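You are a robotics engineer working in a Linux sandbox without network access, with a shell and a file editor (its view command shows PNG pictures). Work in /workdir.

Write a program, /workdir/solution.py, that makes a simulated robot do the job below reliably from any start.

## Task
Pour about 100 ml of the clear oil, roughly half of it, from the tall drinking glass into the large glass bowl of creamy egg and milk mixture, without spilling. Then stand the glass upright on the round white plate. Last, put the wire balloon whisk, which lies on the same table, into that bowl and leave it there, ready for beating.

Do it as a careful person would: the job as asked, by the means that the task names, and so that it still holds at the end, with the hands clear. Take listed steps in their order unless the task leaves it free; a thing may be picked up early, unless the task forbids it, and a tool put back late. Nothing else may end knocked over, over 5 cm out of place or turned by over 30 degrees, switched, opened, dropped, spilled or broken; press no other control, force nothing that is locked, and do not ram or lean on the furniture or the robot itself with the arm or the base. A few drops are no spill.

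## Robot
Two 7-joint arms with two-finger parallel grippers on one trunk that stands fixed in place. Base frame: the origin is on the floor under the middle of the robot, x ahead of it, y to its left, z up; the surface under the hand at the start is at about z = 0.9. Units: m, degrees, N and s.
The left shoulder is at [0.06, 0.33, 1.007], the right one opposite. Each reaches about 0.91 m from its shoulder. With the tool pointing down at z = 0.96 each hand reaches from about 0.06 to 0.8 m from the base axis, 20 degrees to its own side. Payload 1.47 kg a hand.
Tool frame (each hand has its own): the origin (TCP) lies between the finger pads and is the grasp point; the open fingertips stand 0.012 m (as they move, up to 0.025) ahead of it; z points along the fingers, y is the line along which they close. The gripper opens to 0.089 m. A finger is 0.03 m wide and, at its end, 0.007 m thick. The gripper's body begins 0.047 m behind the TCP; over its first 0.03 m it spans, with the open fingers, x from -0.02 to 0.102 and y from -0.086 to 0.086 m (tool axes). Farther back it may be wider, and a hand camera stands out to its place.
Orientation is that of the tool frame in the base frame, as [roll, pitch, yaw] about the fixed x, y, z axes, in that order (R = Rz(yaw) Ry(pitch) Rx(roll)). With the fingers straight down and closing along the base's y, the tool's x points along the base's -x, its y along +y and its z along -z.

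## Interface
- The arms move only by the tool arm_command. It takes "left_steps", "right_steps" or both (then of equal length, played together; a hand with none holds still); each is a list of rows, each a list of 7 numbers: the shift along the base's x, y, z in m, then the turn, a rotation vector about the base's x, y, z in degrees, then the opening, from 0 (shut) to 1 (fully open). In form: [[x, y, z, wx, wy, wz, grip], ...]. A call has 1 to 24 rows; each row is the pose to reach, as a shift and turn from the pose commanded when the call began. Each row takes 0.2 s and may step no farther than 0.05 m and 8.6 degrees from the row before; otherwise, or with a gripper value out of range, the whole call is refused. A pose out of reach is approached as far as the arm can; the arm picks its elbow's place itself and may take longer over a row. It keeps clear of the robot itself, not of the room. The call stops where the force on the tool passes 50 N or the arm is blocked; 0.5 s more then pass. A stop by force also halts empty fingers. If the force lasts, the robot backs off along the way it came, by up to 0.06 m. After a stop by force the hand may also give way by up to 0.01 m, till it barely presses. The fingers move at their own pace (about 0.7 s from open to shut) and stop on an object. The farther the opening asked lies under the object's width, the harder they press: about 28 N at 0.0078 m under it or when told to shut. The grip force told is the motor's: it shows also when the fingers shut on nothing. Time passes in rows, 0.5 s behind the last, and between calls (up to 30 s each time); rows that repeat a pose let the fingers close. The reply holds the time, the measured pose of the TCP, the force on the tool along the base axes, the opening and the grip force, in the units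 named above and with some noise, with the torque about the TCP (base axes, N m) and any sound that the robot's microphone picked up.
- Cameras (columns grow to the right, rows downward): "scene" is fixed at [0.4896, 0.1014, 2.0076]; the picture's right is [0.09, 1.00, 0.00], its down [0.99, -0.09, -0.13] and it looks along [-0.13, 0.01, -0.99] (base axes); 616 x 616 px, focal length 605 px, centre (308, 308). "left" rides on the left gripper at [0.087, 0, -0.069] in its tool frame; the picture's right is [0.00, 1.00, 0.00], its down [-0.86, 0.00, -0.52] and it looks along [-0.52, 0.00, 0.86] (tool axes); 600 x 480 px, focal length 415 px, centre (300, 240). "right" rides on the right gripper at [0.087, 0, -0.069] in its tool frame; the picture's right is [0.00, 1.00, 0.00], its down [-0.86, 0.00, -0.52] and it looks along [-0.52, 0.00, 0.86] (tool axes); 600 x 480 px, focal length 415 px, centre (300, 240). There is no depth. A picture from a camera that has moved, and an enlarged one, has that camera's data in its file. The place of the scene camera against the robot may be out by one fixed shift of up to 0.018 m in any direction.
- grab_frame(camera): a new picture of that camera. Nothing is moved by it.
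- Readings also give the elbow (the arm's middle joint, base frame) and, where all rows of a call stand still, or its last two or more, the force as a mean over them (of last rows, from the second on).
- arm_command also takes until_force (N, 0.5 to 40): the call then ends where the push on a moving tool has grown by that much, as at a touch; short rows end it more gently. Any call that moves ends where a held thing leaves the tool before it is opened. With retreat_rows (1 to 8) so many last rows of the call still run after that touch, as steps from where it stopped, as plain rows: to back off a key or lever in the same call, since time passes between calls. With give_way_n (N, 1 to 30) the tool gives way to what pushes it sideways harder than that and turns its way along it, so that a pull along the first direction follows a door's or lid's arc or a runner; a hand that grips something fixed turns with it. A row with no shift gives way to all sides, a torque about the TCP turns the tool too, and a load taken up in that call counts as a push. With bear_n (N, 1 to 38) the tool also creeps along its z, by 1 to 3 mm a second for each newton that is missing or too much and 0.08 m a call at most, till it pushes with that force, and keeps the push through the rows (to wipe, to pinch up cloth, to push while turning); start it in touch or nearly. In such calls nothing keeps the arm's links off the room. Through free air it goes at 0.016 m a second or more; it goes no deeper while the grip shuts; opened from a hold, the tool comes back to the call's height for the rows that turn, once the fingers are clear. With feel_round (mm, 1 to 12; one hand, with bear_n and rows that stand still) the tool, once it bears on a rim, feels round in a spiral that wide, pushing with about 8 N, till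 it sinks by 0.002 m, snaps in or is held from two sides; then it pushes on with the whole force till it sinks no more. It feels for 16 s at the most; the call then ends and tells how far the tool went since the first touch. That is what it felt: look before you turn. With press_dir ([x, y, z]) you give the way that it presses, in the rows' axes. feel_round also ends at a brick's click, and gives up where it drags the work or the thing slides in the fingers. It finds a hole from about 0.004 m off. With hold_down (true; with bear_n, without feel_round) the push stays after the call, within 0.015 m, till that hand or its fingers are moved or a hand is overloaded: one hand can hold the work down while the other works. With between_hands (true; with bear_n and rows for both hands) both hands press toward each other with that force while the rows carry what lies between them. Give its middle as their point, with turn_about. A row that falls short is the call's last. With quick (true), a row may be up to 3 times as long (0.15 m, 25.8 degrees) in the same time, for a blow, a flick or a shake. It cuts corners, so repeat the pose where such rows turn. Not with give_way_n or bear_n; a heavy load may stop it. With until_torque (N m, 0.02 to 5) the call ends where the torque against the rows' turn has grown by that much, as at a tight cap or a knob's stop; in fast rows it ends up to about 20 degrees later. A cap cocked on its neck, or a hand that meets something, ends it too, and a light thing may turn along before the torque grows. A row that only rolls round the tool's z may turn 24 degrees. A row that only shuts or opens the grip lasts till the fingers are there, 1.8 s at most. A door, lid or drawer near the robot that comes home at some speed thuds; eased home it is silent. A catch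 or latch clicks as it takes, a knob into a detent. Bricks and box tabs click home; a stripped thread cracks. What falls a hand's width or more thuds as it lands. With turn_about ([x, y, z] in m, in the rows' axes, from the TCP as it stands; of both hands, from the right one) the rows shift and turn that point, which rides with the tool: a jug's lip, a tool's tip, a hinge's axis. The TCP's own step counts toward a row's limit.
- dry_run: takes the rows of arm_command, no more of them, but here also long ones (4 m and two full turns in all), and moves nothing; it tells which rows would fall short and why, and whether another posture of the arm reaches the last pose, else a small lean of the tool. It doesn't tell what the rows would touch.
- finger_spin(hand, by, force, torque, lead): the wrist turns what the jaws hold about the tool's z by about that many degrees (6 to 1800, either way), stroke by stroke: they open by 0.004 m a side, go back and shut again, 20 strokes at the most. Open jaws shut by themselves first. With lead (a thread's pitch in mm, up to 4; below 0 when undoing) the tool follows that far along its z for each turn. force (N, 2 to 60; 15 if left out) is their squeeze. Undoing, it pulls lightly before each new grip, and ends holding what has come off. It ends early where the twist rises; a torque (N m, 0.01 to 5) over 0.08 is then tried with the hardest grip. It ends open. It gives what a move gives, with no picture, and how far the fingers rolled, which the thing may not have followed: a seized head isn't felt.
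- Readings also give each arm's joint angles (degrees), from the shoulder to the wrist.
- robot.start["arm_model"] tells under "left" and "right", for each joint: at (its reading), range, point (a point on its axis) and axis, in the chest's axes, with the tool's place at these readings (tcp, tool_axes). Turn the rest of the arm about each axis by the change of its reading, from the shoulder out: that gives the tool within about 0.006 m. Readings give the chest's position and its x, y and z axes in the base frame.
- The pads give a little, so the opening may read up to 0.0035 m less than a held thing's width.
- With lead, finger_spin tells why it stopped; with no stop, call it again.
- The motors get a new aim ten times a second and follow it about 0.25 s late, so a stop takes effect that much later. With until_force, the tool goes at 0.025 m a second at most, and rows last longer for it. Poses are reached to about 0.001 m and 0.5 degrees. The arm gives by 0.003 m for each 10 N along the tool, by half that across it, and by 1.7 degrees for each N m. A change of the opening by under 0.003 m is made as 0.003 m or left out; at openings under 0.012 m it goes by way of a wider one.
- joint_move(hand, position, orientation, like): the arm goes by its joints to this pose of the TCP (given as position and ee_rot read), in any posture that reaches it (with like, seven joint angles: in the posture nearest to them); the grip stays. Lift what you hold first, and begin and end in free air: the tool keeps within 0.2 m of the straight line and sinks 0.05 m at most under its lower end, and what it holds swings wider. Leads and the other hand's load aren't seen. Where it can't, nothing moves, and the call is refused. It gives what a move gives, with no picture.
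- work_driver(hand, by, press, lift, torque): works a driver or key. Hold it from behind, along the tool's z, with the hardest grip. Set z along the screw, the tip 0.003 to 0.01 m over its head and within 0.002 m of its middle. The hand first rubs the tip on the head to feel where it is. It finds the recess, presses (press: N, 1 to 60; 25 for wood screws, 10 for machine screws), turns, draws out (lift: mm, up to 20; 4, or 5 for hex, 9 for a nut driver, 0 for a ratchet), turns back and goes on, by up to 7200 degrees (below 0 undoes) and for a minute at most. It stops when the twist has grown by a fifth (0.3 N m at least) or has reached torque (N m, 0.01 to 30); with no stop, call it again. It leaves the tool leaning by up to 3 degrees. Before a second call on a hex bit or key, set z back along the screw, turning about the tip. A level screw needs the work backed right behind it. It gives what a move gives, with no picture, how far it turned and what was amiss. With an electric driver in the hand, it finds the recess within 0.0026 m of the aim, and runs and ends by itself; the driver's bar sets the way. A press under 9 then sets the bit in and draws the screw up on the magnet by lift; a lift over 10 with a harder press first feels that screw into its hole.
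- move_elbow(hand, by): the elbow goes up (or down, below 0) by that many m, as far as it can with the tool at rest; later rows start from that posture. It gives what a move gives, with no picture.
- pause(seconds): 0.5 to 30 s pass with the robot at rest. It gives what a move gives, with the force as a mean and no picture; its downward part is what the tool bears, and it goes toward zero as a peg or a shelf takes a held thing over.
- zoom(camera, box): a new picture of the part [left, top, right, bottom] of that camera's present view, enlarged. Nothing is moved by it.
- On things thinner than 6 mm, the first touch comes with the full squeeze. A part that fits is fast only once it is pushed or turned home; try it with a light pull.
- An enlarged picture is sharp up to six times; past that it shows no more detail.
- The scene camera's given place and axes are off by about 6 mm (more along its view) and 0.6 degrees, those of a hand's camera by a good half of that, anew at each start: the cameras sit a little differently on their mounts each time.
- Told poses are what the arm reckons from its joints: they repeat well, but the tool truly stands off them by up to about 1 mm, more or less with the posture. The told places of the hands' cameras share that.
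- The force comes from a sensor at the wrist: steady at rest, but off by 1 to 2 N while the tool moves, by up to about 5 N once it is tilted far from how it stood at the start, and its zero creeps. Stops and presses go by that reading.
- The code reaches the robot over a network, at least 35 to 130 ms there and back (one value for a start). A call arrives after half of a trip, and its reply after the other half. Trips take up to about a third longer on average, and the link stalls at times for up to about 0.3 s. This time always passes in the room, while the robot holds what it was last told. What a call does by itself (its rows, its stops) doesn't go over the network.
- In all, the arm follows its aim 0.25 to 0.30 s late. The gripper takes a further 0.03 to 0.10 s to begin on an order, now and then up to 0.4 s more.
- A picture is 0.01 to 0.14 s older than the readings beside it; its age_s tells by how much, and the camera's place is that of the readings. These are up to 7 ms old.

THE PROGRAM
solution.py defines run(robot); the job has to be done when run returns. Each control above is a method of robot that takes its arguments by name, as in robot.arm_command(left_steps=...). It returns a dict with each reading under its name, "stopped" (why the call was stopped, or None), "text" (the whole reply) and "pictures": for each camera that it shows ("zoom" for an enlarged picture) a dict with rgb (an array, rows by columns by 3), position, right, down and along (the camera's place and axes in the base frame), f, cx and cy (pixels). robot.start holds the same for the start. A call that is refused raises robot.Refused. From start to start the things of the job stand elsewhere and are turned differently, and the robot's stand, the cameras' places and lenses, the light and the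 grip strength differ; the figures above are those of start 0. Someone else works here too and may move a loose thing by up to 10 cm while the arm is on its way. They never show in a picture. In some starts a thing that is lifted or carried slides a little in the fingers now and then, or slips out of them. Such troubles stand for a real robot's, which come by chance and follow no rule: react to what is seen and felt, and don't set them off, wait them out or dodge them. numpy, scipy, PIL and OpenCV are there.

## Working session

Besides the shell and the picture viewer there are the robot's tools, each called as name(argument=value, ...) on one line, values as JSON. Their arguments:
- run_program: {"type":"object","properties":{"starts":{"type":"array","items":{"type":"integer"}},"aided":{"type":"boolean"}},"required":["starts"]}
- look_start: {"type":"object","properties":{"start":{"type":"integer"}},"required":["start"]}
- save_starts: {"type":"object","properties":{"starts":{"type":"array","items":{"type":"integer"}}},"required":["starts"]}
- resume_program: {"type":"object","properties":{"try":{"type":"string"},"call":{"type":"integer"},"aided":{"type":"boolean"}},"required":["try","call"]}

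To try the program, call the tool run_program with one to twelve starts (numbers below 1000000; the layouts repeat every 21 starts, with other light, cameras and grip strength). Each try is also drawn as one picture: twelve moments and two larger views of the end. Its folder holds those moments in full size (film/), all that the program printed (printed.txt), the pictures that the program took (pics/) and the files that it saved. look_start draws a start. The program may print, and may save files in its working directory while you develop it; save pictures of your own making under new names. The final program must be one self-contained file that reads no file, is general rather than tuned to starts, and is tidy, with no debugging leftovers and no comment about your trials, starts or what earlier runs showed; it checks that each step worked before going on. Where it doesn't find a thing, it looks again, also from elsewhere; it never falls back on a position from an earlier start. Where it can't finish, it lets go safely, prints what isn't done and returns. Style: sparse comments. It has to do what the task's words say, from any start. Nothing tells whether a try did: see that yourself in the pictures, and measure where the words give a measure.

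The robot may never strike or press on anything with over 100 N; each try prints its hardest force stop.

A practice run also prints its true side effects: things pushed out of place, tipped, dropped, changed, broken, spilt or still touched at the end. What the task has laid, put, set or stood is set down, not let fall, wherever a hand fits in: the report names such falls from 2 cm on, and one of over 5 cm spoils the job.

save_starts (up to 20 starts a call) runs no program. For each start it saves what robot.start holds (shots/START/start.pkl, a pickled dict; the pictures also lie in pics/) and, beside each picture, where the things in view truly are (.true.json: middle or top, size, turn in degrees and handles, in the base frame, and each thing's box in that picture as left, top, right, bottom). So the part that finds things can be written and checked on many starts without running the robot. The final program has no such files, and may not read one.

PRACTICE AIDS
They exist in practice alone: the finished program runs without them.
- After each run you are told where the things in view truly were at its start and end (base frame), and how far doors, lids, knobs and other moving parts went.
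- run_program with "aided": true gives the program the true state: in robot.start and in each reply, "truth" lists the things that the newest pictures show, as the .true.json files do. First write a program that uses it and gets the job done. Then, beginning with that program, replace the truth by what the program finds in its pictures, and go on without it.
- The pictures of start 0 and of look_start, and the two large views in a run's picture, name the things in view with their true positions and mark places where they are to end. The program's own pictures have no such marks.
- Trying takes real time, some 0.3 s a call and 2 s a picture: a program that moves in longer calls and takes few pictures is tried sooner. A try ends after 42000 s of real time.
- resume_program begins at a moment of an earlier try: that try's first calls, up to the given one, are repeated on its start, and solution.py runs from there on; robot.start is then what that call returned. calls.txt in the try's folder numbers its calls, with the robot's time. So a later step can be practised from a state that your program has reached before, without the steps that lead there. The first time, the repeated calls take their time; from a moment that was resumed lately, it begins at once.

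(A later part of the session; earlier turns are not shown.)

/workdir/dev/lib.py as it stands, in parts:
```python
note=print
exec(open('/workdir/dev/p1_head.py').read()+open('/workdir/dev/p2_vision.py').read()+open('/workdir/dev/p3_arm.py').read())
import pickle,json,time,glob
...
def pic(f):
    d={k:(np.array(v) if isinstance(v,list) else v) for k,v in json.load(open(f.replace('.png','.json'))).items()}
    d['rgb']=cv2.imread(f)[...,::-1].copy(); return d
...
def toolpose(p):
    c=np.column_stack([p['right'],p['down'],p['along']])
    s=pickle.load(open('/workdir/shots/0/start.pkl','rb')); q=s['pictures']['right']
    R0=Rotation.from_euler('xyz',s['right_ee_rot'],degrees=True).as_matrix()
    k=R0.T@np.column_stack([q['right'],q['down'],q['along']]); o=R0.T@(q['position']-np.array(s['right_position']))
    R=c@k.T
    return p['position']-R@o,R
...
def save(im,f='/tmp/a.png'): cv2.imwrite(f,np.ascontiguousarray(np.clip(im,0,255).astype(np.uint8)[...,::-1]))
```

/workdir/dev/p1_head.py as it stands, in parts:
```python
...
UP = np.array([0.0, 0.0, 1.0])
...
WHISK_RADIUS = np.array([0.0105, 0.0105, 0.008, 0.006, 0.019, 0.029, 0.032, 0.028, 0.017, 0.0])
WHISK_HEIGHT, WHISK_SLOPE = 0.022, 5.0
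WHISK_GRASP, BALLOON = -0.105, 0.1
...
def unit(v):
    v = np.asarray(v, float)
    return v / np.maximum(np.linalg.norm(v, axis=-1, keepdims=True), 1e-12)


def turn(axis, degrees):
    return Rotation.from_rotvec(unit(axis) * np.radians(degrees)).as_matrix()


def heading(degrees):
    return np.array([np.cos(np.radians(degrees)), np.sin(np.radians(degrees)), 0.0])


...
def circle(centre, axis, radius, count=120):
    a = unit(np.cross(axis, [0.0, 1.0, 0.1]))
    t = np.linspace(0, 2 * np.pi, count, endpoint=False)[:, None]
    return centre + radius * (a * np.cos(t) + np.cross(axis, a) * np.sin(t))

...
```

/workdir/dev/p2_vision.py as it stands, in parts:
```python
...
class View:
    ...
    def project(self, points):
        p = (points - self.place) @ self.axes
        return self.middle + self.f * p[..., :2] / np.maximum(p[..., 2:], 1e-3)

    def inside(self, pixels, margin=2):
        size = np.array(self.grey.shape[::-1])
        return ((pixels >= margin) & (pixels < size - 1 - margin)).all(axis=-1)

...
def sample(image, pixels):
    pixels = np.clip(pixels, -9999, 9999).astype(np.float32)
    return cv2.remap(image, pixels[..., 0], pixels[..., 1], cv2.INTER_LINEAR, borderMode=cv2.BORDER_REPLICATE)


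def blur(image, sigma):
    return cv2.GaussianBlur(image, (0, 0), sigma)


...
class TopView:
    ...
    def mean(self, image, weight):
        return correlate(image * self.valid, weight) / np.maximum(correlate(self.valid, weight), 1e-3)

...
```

View /tmp/a.png

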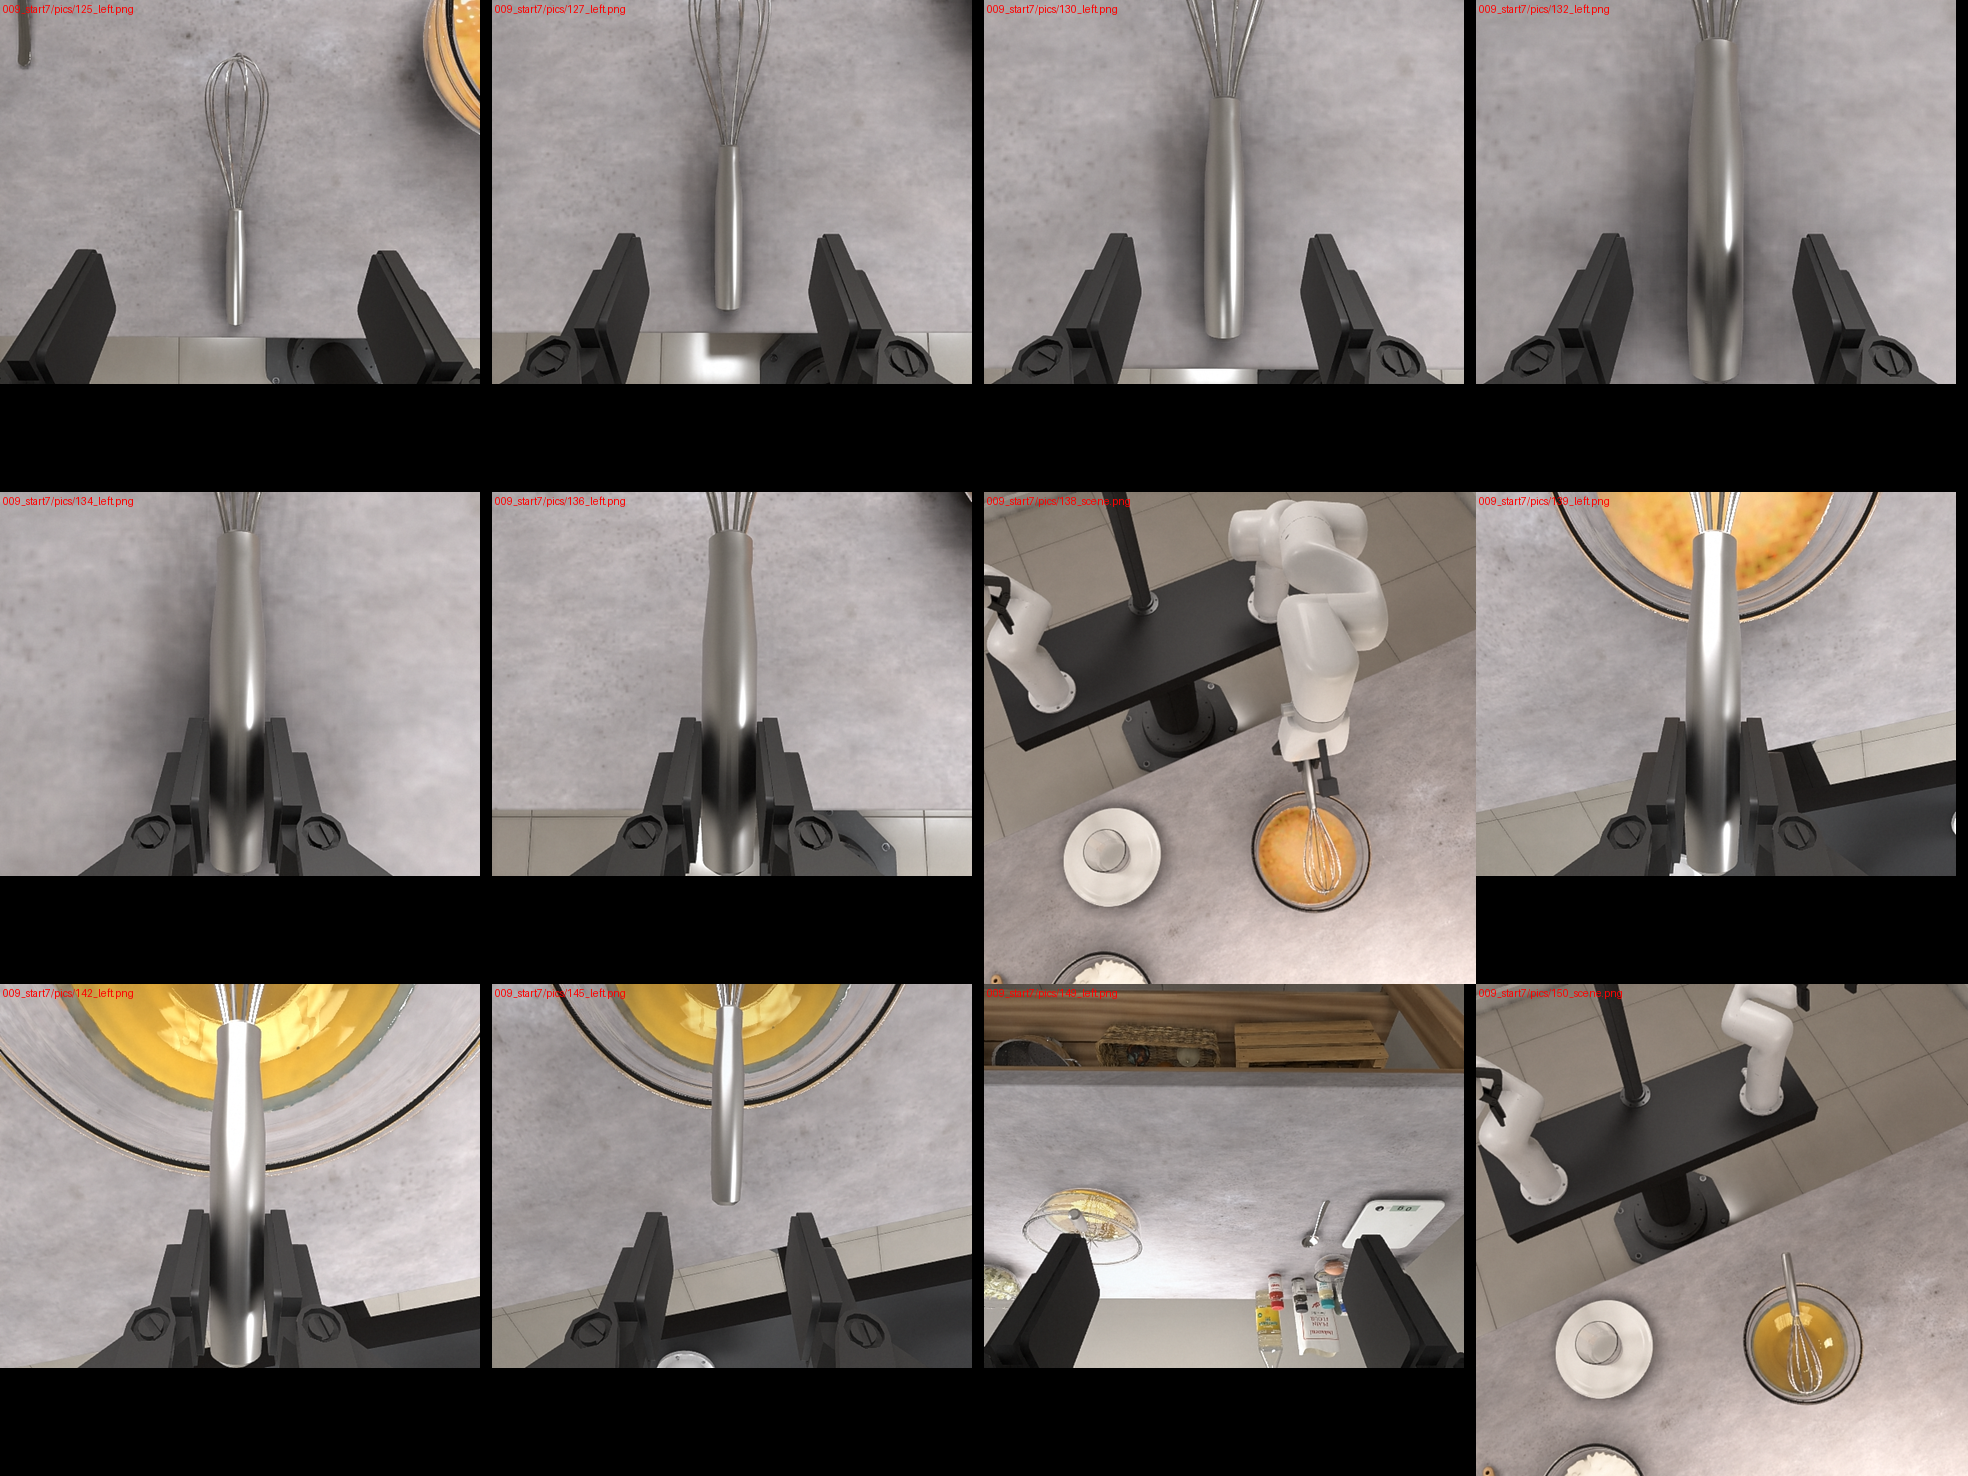

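```bash
cd /workdir; cat > /tmp/h.py <<'E'
exec(open('dev/lib.py').read())
P='runs/009_start7/pics/'; m=np.array([0.001,0.0012,-0.0018,-0.1087])
mid=np.array([.601,.33,.922]); ax=np.array([np.cos(.087),0,np.sin(.087)])
t0,R0=toolpose(pic(P+'134_left.png')); rows=[]
for n in ['127','130','132','136','139','142']:
    p=pic(P+n+'_left.png'); v=View(p,m); t,R=toolpose(p)
    c,a=(mid,ax) if n<'134' else (t+R@R0.T@(mid-t0),R@R0.T@ax)
    y=unit(np.cross(UP,a))
    s=np.arange(-0.16,0.02,0.0001); u=np.arange(-0.016,0.016,0.0001)
    im=sample(v.rgb,v.project(c+s[None,:,None]*a+u[:,None,None]*y)).astype(np.uint8).copy()
    for k in range(0,1800,100): cv2.line(im,(k,0),(k,12),(255,0,0)); cv2.putText(im,str(k//10-160),(k+2,24),0,0.4,(255,0,0))
    for k in range(0,1800,50):
        for r in (0.0105,0.008,-0.008,-0.0105): cv2.circle(im,(k,int(160+r*1e4)),1,(0,255,0),-1)
    rows.append(im)
save(np.vstack(rows))
E
python3 /tmp/h.py
```

```text
(no output)
```

View /tmp/a.png

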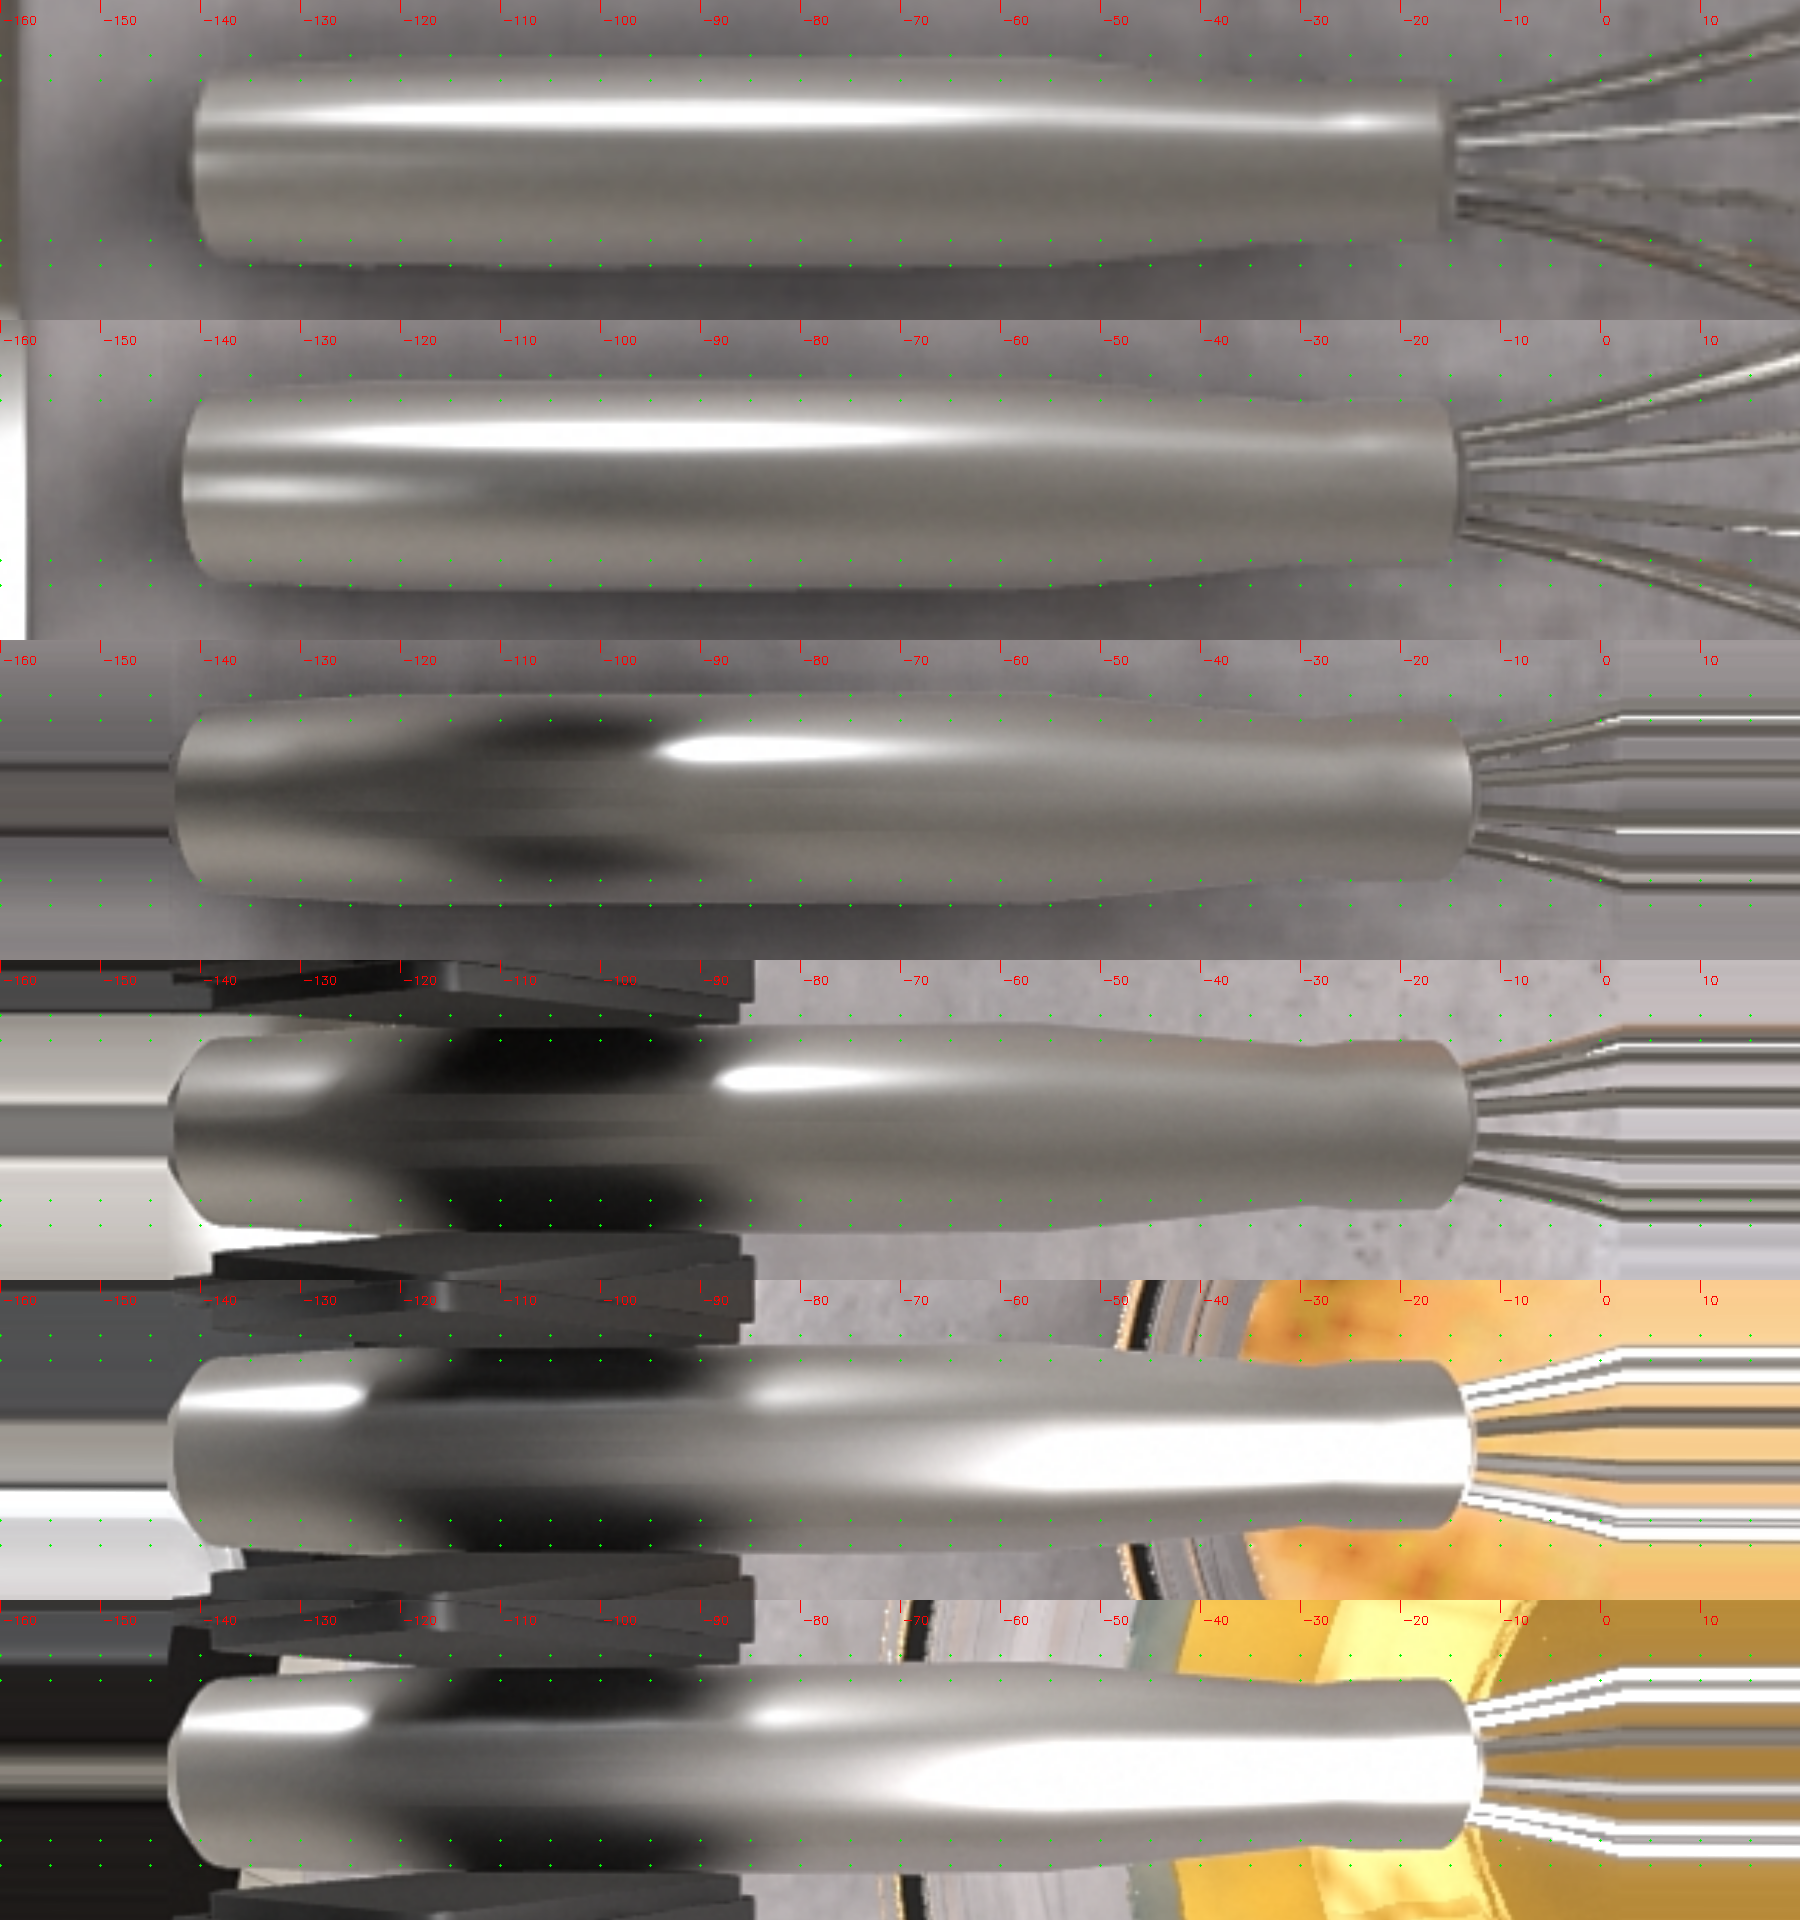

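```bash
cd /workdir; cat >> dev/p2_vision.py <<'E'


def fit_handle(view, middle, axis, spread):
    """The whisk by its handle, near a guess: its middle, its axis and how clearly the outline shows, from 0 to 1.
    spread tells how far it may be off along, aside and up (m), and in yaw and pitch (degrees)."""
    aside = unit(np.cross(UP, axis))
    frame = np.array([axis, aside, np.cross(axis, aside)])
    along, arc = np.linspace(HANDLE_ALONG[0], HANDLE_ALONG[-1], 30), np.radians(np.linspace(45, 135, 7))
    radius = np.interp(along, HANDLE_ALONG, HANDLE_RADIUS)
    sides = np.vstack([np.column_stack([along, sign * radius, 0 * along]) for sign in (1, -1)])
    ends = np.vstack([np.column_stack([along[i] + 0 * arc, radius[i] * np.cos(arc), radius[i] * np.sin(arc)]) for i in (0, -1)])
    du, dv = unit(view.project(middle - 0.02 * axis) - view.project(middle - 0.12 * axis))
    random = np.random.default_rng(0)
    tried = random.normal(0, spread, (6000, 5))
    for sigma in (3.0, 2.2, 1.6, 1.2, 0.9, 0.9):
        image = blur(view.rgb, sigma)
        gu, gv = (cv2.Scharr(image, -1, *order) * sigma / 32 for order in ((1, 0), (0, 1)))
        lengthwise, crosswise = np.abs(gu * du + gv * dv).max(axis=2), np.abs(gu * dv - gv * du).max(axis=2)
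        axes = unit(axis + np.radians(tried[:, 3:]) @ frame[1:])
        middles = middle + tried[:, :3] @ frame + WHISK_GRASP * (axis - axes)
        wide = unit(np.cross(view.place - middles, axes))
        frames = np.stack([axes, wide, np.cross(axes, wide)], axis=1)
        clear = 0
        for outline, edge, weight in ((sides, crosswise - lengthwise, 0.7), (ends, lengthwise - crosswise, 0.3)):
            pixels = view.project(middles[:, None] + outline @ frames)
            strength = np.maximum(sample(edge, pixels), 0)
            clear += weight * np.where(view.inside(pixels), strength / (strength + 1.5), 0.4).mean(axis=1)
        best = np.argsort(0.01 * ((tried / spread) ** 2).sum(axis=1) - clear)[:60]
        found = middles[best[:10]].mean(axis=0), unit(axes[best[:10]].mean(axis=0)), clear[best[0]]
        tried = np.repeat(tried[best], 50, axis=0)
        tried += random.multivariate_normal(np.zeros(5), 0.3 * np.cov(tried.T), len(tried))
    return found
E
python3 - <<'E'
p='/workdir/dev/p1_head.py'; s=open(p).read()
s=s.replace("WHISK_HEIGHT, WHISK_SLOPE","HANDLE_ALONG = np.array([-0.139, -0.122, -0.056, -0.029, -0.024, -0.017])\nHANDLE_RADIUS = np.array([0.0092, 0.0104, 0.0104, 0.0081, 0.0084, 0.0084])\nWHISK_HEIGHT, WHISK_SLOPE",1)
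open(p,'w').write(s)
E
cat > /tmp/h.py <<'E'
exec(open('dev/lib.py').read())
P='runs/009_start7/pics/'; m=np.array([0.001,0.0012,-0.0018,-0.1087])
mid=np.array([.601,.33,.922]); ax=np.array([np.cos(.087),0,np.sin(.087)])
t0,R0=toolpose(pic(P+'134_left.png')); rg=np.random.default_rng(1)
np.set_printoptions(precision=1)
for n in ['125','127','130','132','136','139','142','145']:
    p=pic(P+n+'_left.png'); v=View(p,m); t,R=toolpose(p)
    c,a=(mid,ax) if n<'134' else (t+R@R0.T@(mid-t0),R@R0.T@ax)
    sp=[.008,.004,.001,2,.5] if n<'134' else [.008,.001,.004,.7,8]
    if n=='145': c=np.array([.713,.058,.991]); a=turn(np.cross(UP,heading(-16)),20)@heading(-16); sp=[.012,.005,.004,3,2]
    y=unit(np.cross(UP,a)); F=np.array([a,y,np.cross(a,y)])
    for k in range(5):
        x=rg.normal(0,sp)*(k>0)*1.3
        if k==4: x[:2]=[0.01,0.04]
        a0=unit(a+np.radians(x[3:])@F[1:]); c0=c+x[:3]@F+WHISK_GRASP*(a-a0); tt=time.time()
        c1,a1,s=fit_handle(v,c0,a0,np.array(sp))
        print(n,np.r_[x[:3]*1000,x[3:]],'->',F@(c1+WHISK_GRASP*(a1-a)-c)*1000,np.degrees(F[1:]@a1),round(s,2),round(time.time()-tt,1))
E
python3 /tmp/h.py
```

```text
125 [ 0.  0.  0. -0.  0.] -> [2.1 1.3 0. ] [-0.2 -0.1] 0.68 0.4
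125 [ 4.6 -2.8  0.8  0.9  0.2] -> [2.3 1.1 0.8] [0.  0.1] 0.68 0.4
125 [ 0.3  2.8 -1.  -0.4 -0.3] -> [ 1.7  1.3 -0.6] [-0.3 -0.4] 0.69 0.3
125 [ 6.2  0.2 -0.4 -2.  -0.2] -> [ 1.8  1.3 -0.2] [-0.3 -0.3] 0.69 0.3
125 [10.  40.   1.7  2.6 -1.8] -> [ 3.5 26.9  2.4] [ 0.1 -1.5] 0.39 0.3
127 [-0. -0. -0.  0.  0.] -> [ 0.8  0.3 -0.4] [-0.2 -0.1] 0.76 0.3
127 [22.  -5.8 -0.5  5.3  0.4] -> [ 0.6 -1.4 -1.5] [2.8 0.4] 0.61 0.4
127 [ 6.9 -2.7 -2.1  0.4  0.1] -> [ 0.3  0.3 -2.2] [0.  0.1] 0.77 0.4
127 [-12.8  -3.6  -0.1  -2.5  -0.1] -> [ 0.8  0.4 -0.3] [-0.3 -0.1] 0.75 0.4
127 [10.  40.  -0.7  1.5  0.6] -> [13.3 41.1 -0.4] [3.1 0.6] 0.26 0.4
130 [ 0. -0.  0. -0.  0.] -> [ 0.3  0.6 -0.8] [-0.1 -0.1] 0.77 0.4
130 [-11.1   4.8  -0.   -3.2  -0.2] -> [ 0.4  0.7 -0.5] [-0.7 -0.5] 0.75 0.3
130 [ 0.6  1.4 -1.3 -2.9  0.1] -> [ 0.2  0.6 -1.3] [-0.1  0.1] 0.77 0.3
130 [-4.9  1.2  1.  -4.3  0.2] -> [ 0.3  0.7 -0.4] [-0.3 -0. ] 0.75 0.4
130 [10.  40.  -1.1  2.   0.2] -> [15.7 37.1 -0.7] [4.3 0.2] 0.23 0.3
132 [ 0. -0. -0. -0. -0.] -> [ 0.7 -0.2 -1. ] [ 0.2 -0.1] 0.68 0.3
132 [ 8.1  1.  -2.1 -3.1  0.6] -> [ 0.3 -0.2 -1.5] [-0.1  0.6] 0.69 0.3
132 [ 7.1 -3.3 -0.   1.2  0.3] -> [ 0.6 -0.2 -1.1] [0.2 0.1] 0.68 0.3
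132 [ 9.1  1.3 -0.1 -0.7  0.7] -> [ 0.3 -0.2 -1.4] [-0.2  0.6] 0.69 0.3
132 [10.  40.   0.  -3.7  0.2] -> [-1.6 45.1  0.3] [-3.5  0.3] 0.27 0.3
136 [-0.  0. -0.  0.  0.] -> [ 0.2  0.9 -1.8] [-0.   0.6] 0.78 0.3
136 [ 4.  -1.1 -7.9  1.6 -1.2] -> [ 0.2  0.6 -1.5] [0.3 0.4] 0.71 0.3
136 [-7.2  0.2 -1.   0.8  0.4] -> [ 0.1  0.9 -1.1] [0.  0.2] 0.75 0.4
136 [ 0.1 -0.9  2.4 -0.9  6.9] -> [ 0.2  0.8 -1.8] [-0.1  0.6] 0.78 0.3
136 [ 10.   40.  -12.8   0.6  26.5] -> [12.8 39.6 -9.9] [ 0.3 22.2] 0.26 0.3
139 [-0. -0.  0. -0. -0.] -> [ 1.   1.  -0.7] [-0.3 -1.4] 0.83 0.4
139 [-3.6  0.7 -2.1  0.3 -1.8] -> [ 0.9  0.9 -0.8] [-0.3 -1.3] 0.83 0.3
139 [ -8.8  -0.4  -4.9   0.  -11.7] -> [ 0.9  0.9 -0.8] [-0.3 -1.4] 0.83 0.3
139 [-11.4   1.9  -0.3  -0.    5.3] -> [-0.   1.1 -1.8] [-0.4  0.9] 0.83 0.4
139 [ 10.   40.    2.2   0.3 -12.1] -> [-4.8 39.9  4.4] [ -0.  -27.1] 0.32 0.4
142 [ 0. -0. -0. -0. -0.] -> [ 0.9  0.9 -0.5] [-0.2 -0.6] 0.85 0.4
142 [16.9 -1.5  0.8 -1.9 -0. ] -> [ 1.   1.  -0.2] [-0.5 -1. ] 0.85 0.4
142 [ 9.4 -0.3 -3.3  0.2  7.3] -> [ 0.9  0.9 -0.6] [-0.2 -0.5] 0.85 0.3
142 [ 6.9  2.6  1.1 -0.5 -1.3] -> [ 1.1  1.  -0.3] [-0.4 -1. ] 0.85 0.3
142 [ 10.   40.   -0.2   0.2 -17.4] -> [-3.3 39.8  4.1] [  0.1 -26.3] 0.27 0.3
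145 [ 0. -0. -0.  0.  0.] -> [ 2.2 -0.7 -2. ] [ 0.2 -1.6] 0.77 0.4
145 [ 7.7  1.  -4.8 11.2  2.3] -> [-0.3  3.  -4.2] [8.6 2.8] 0.51 0.3
145 [-17.8  -5.1   0.5  -6.1   0.4] -> [ 1.8 -0.5 -2.2] [-0.2 -0.4] 0.75 0.3
145 [ -7.2   8.    5.  -10.6   0.1] -> [0.3 4.4 2. ] [-5.9 -0.6] 0.5 0.3
145 [10.  40.   0.9  2.1 -2.8] -> [14.  32.8  1.4] [ 1.1 -1.8] 0.21 0.4
```

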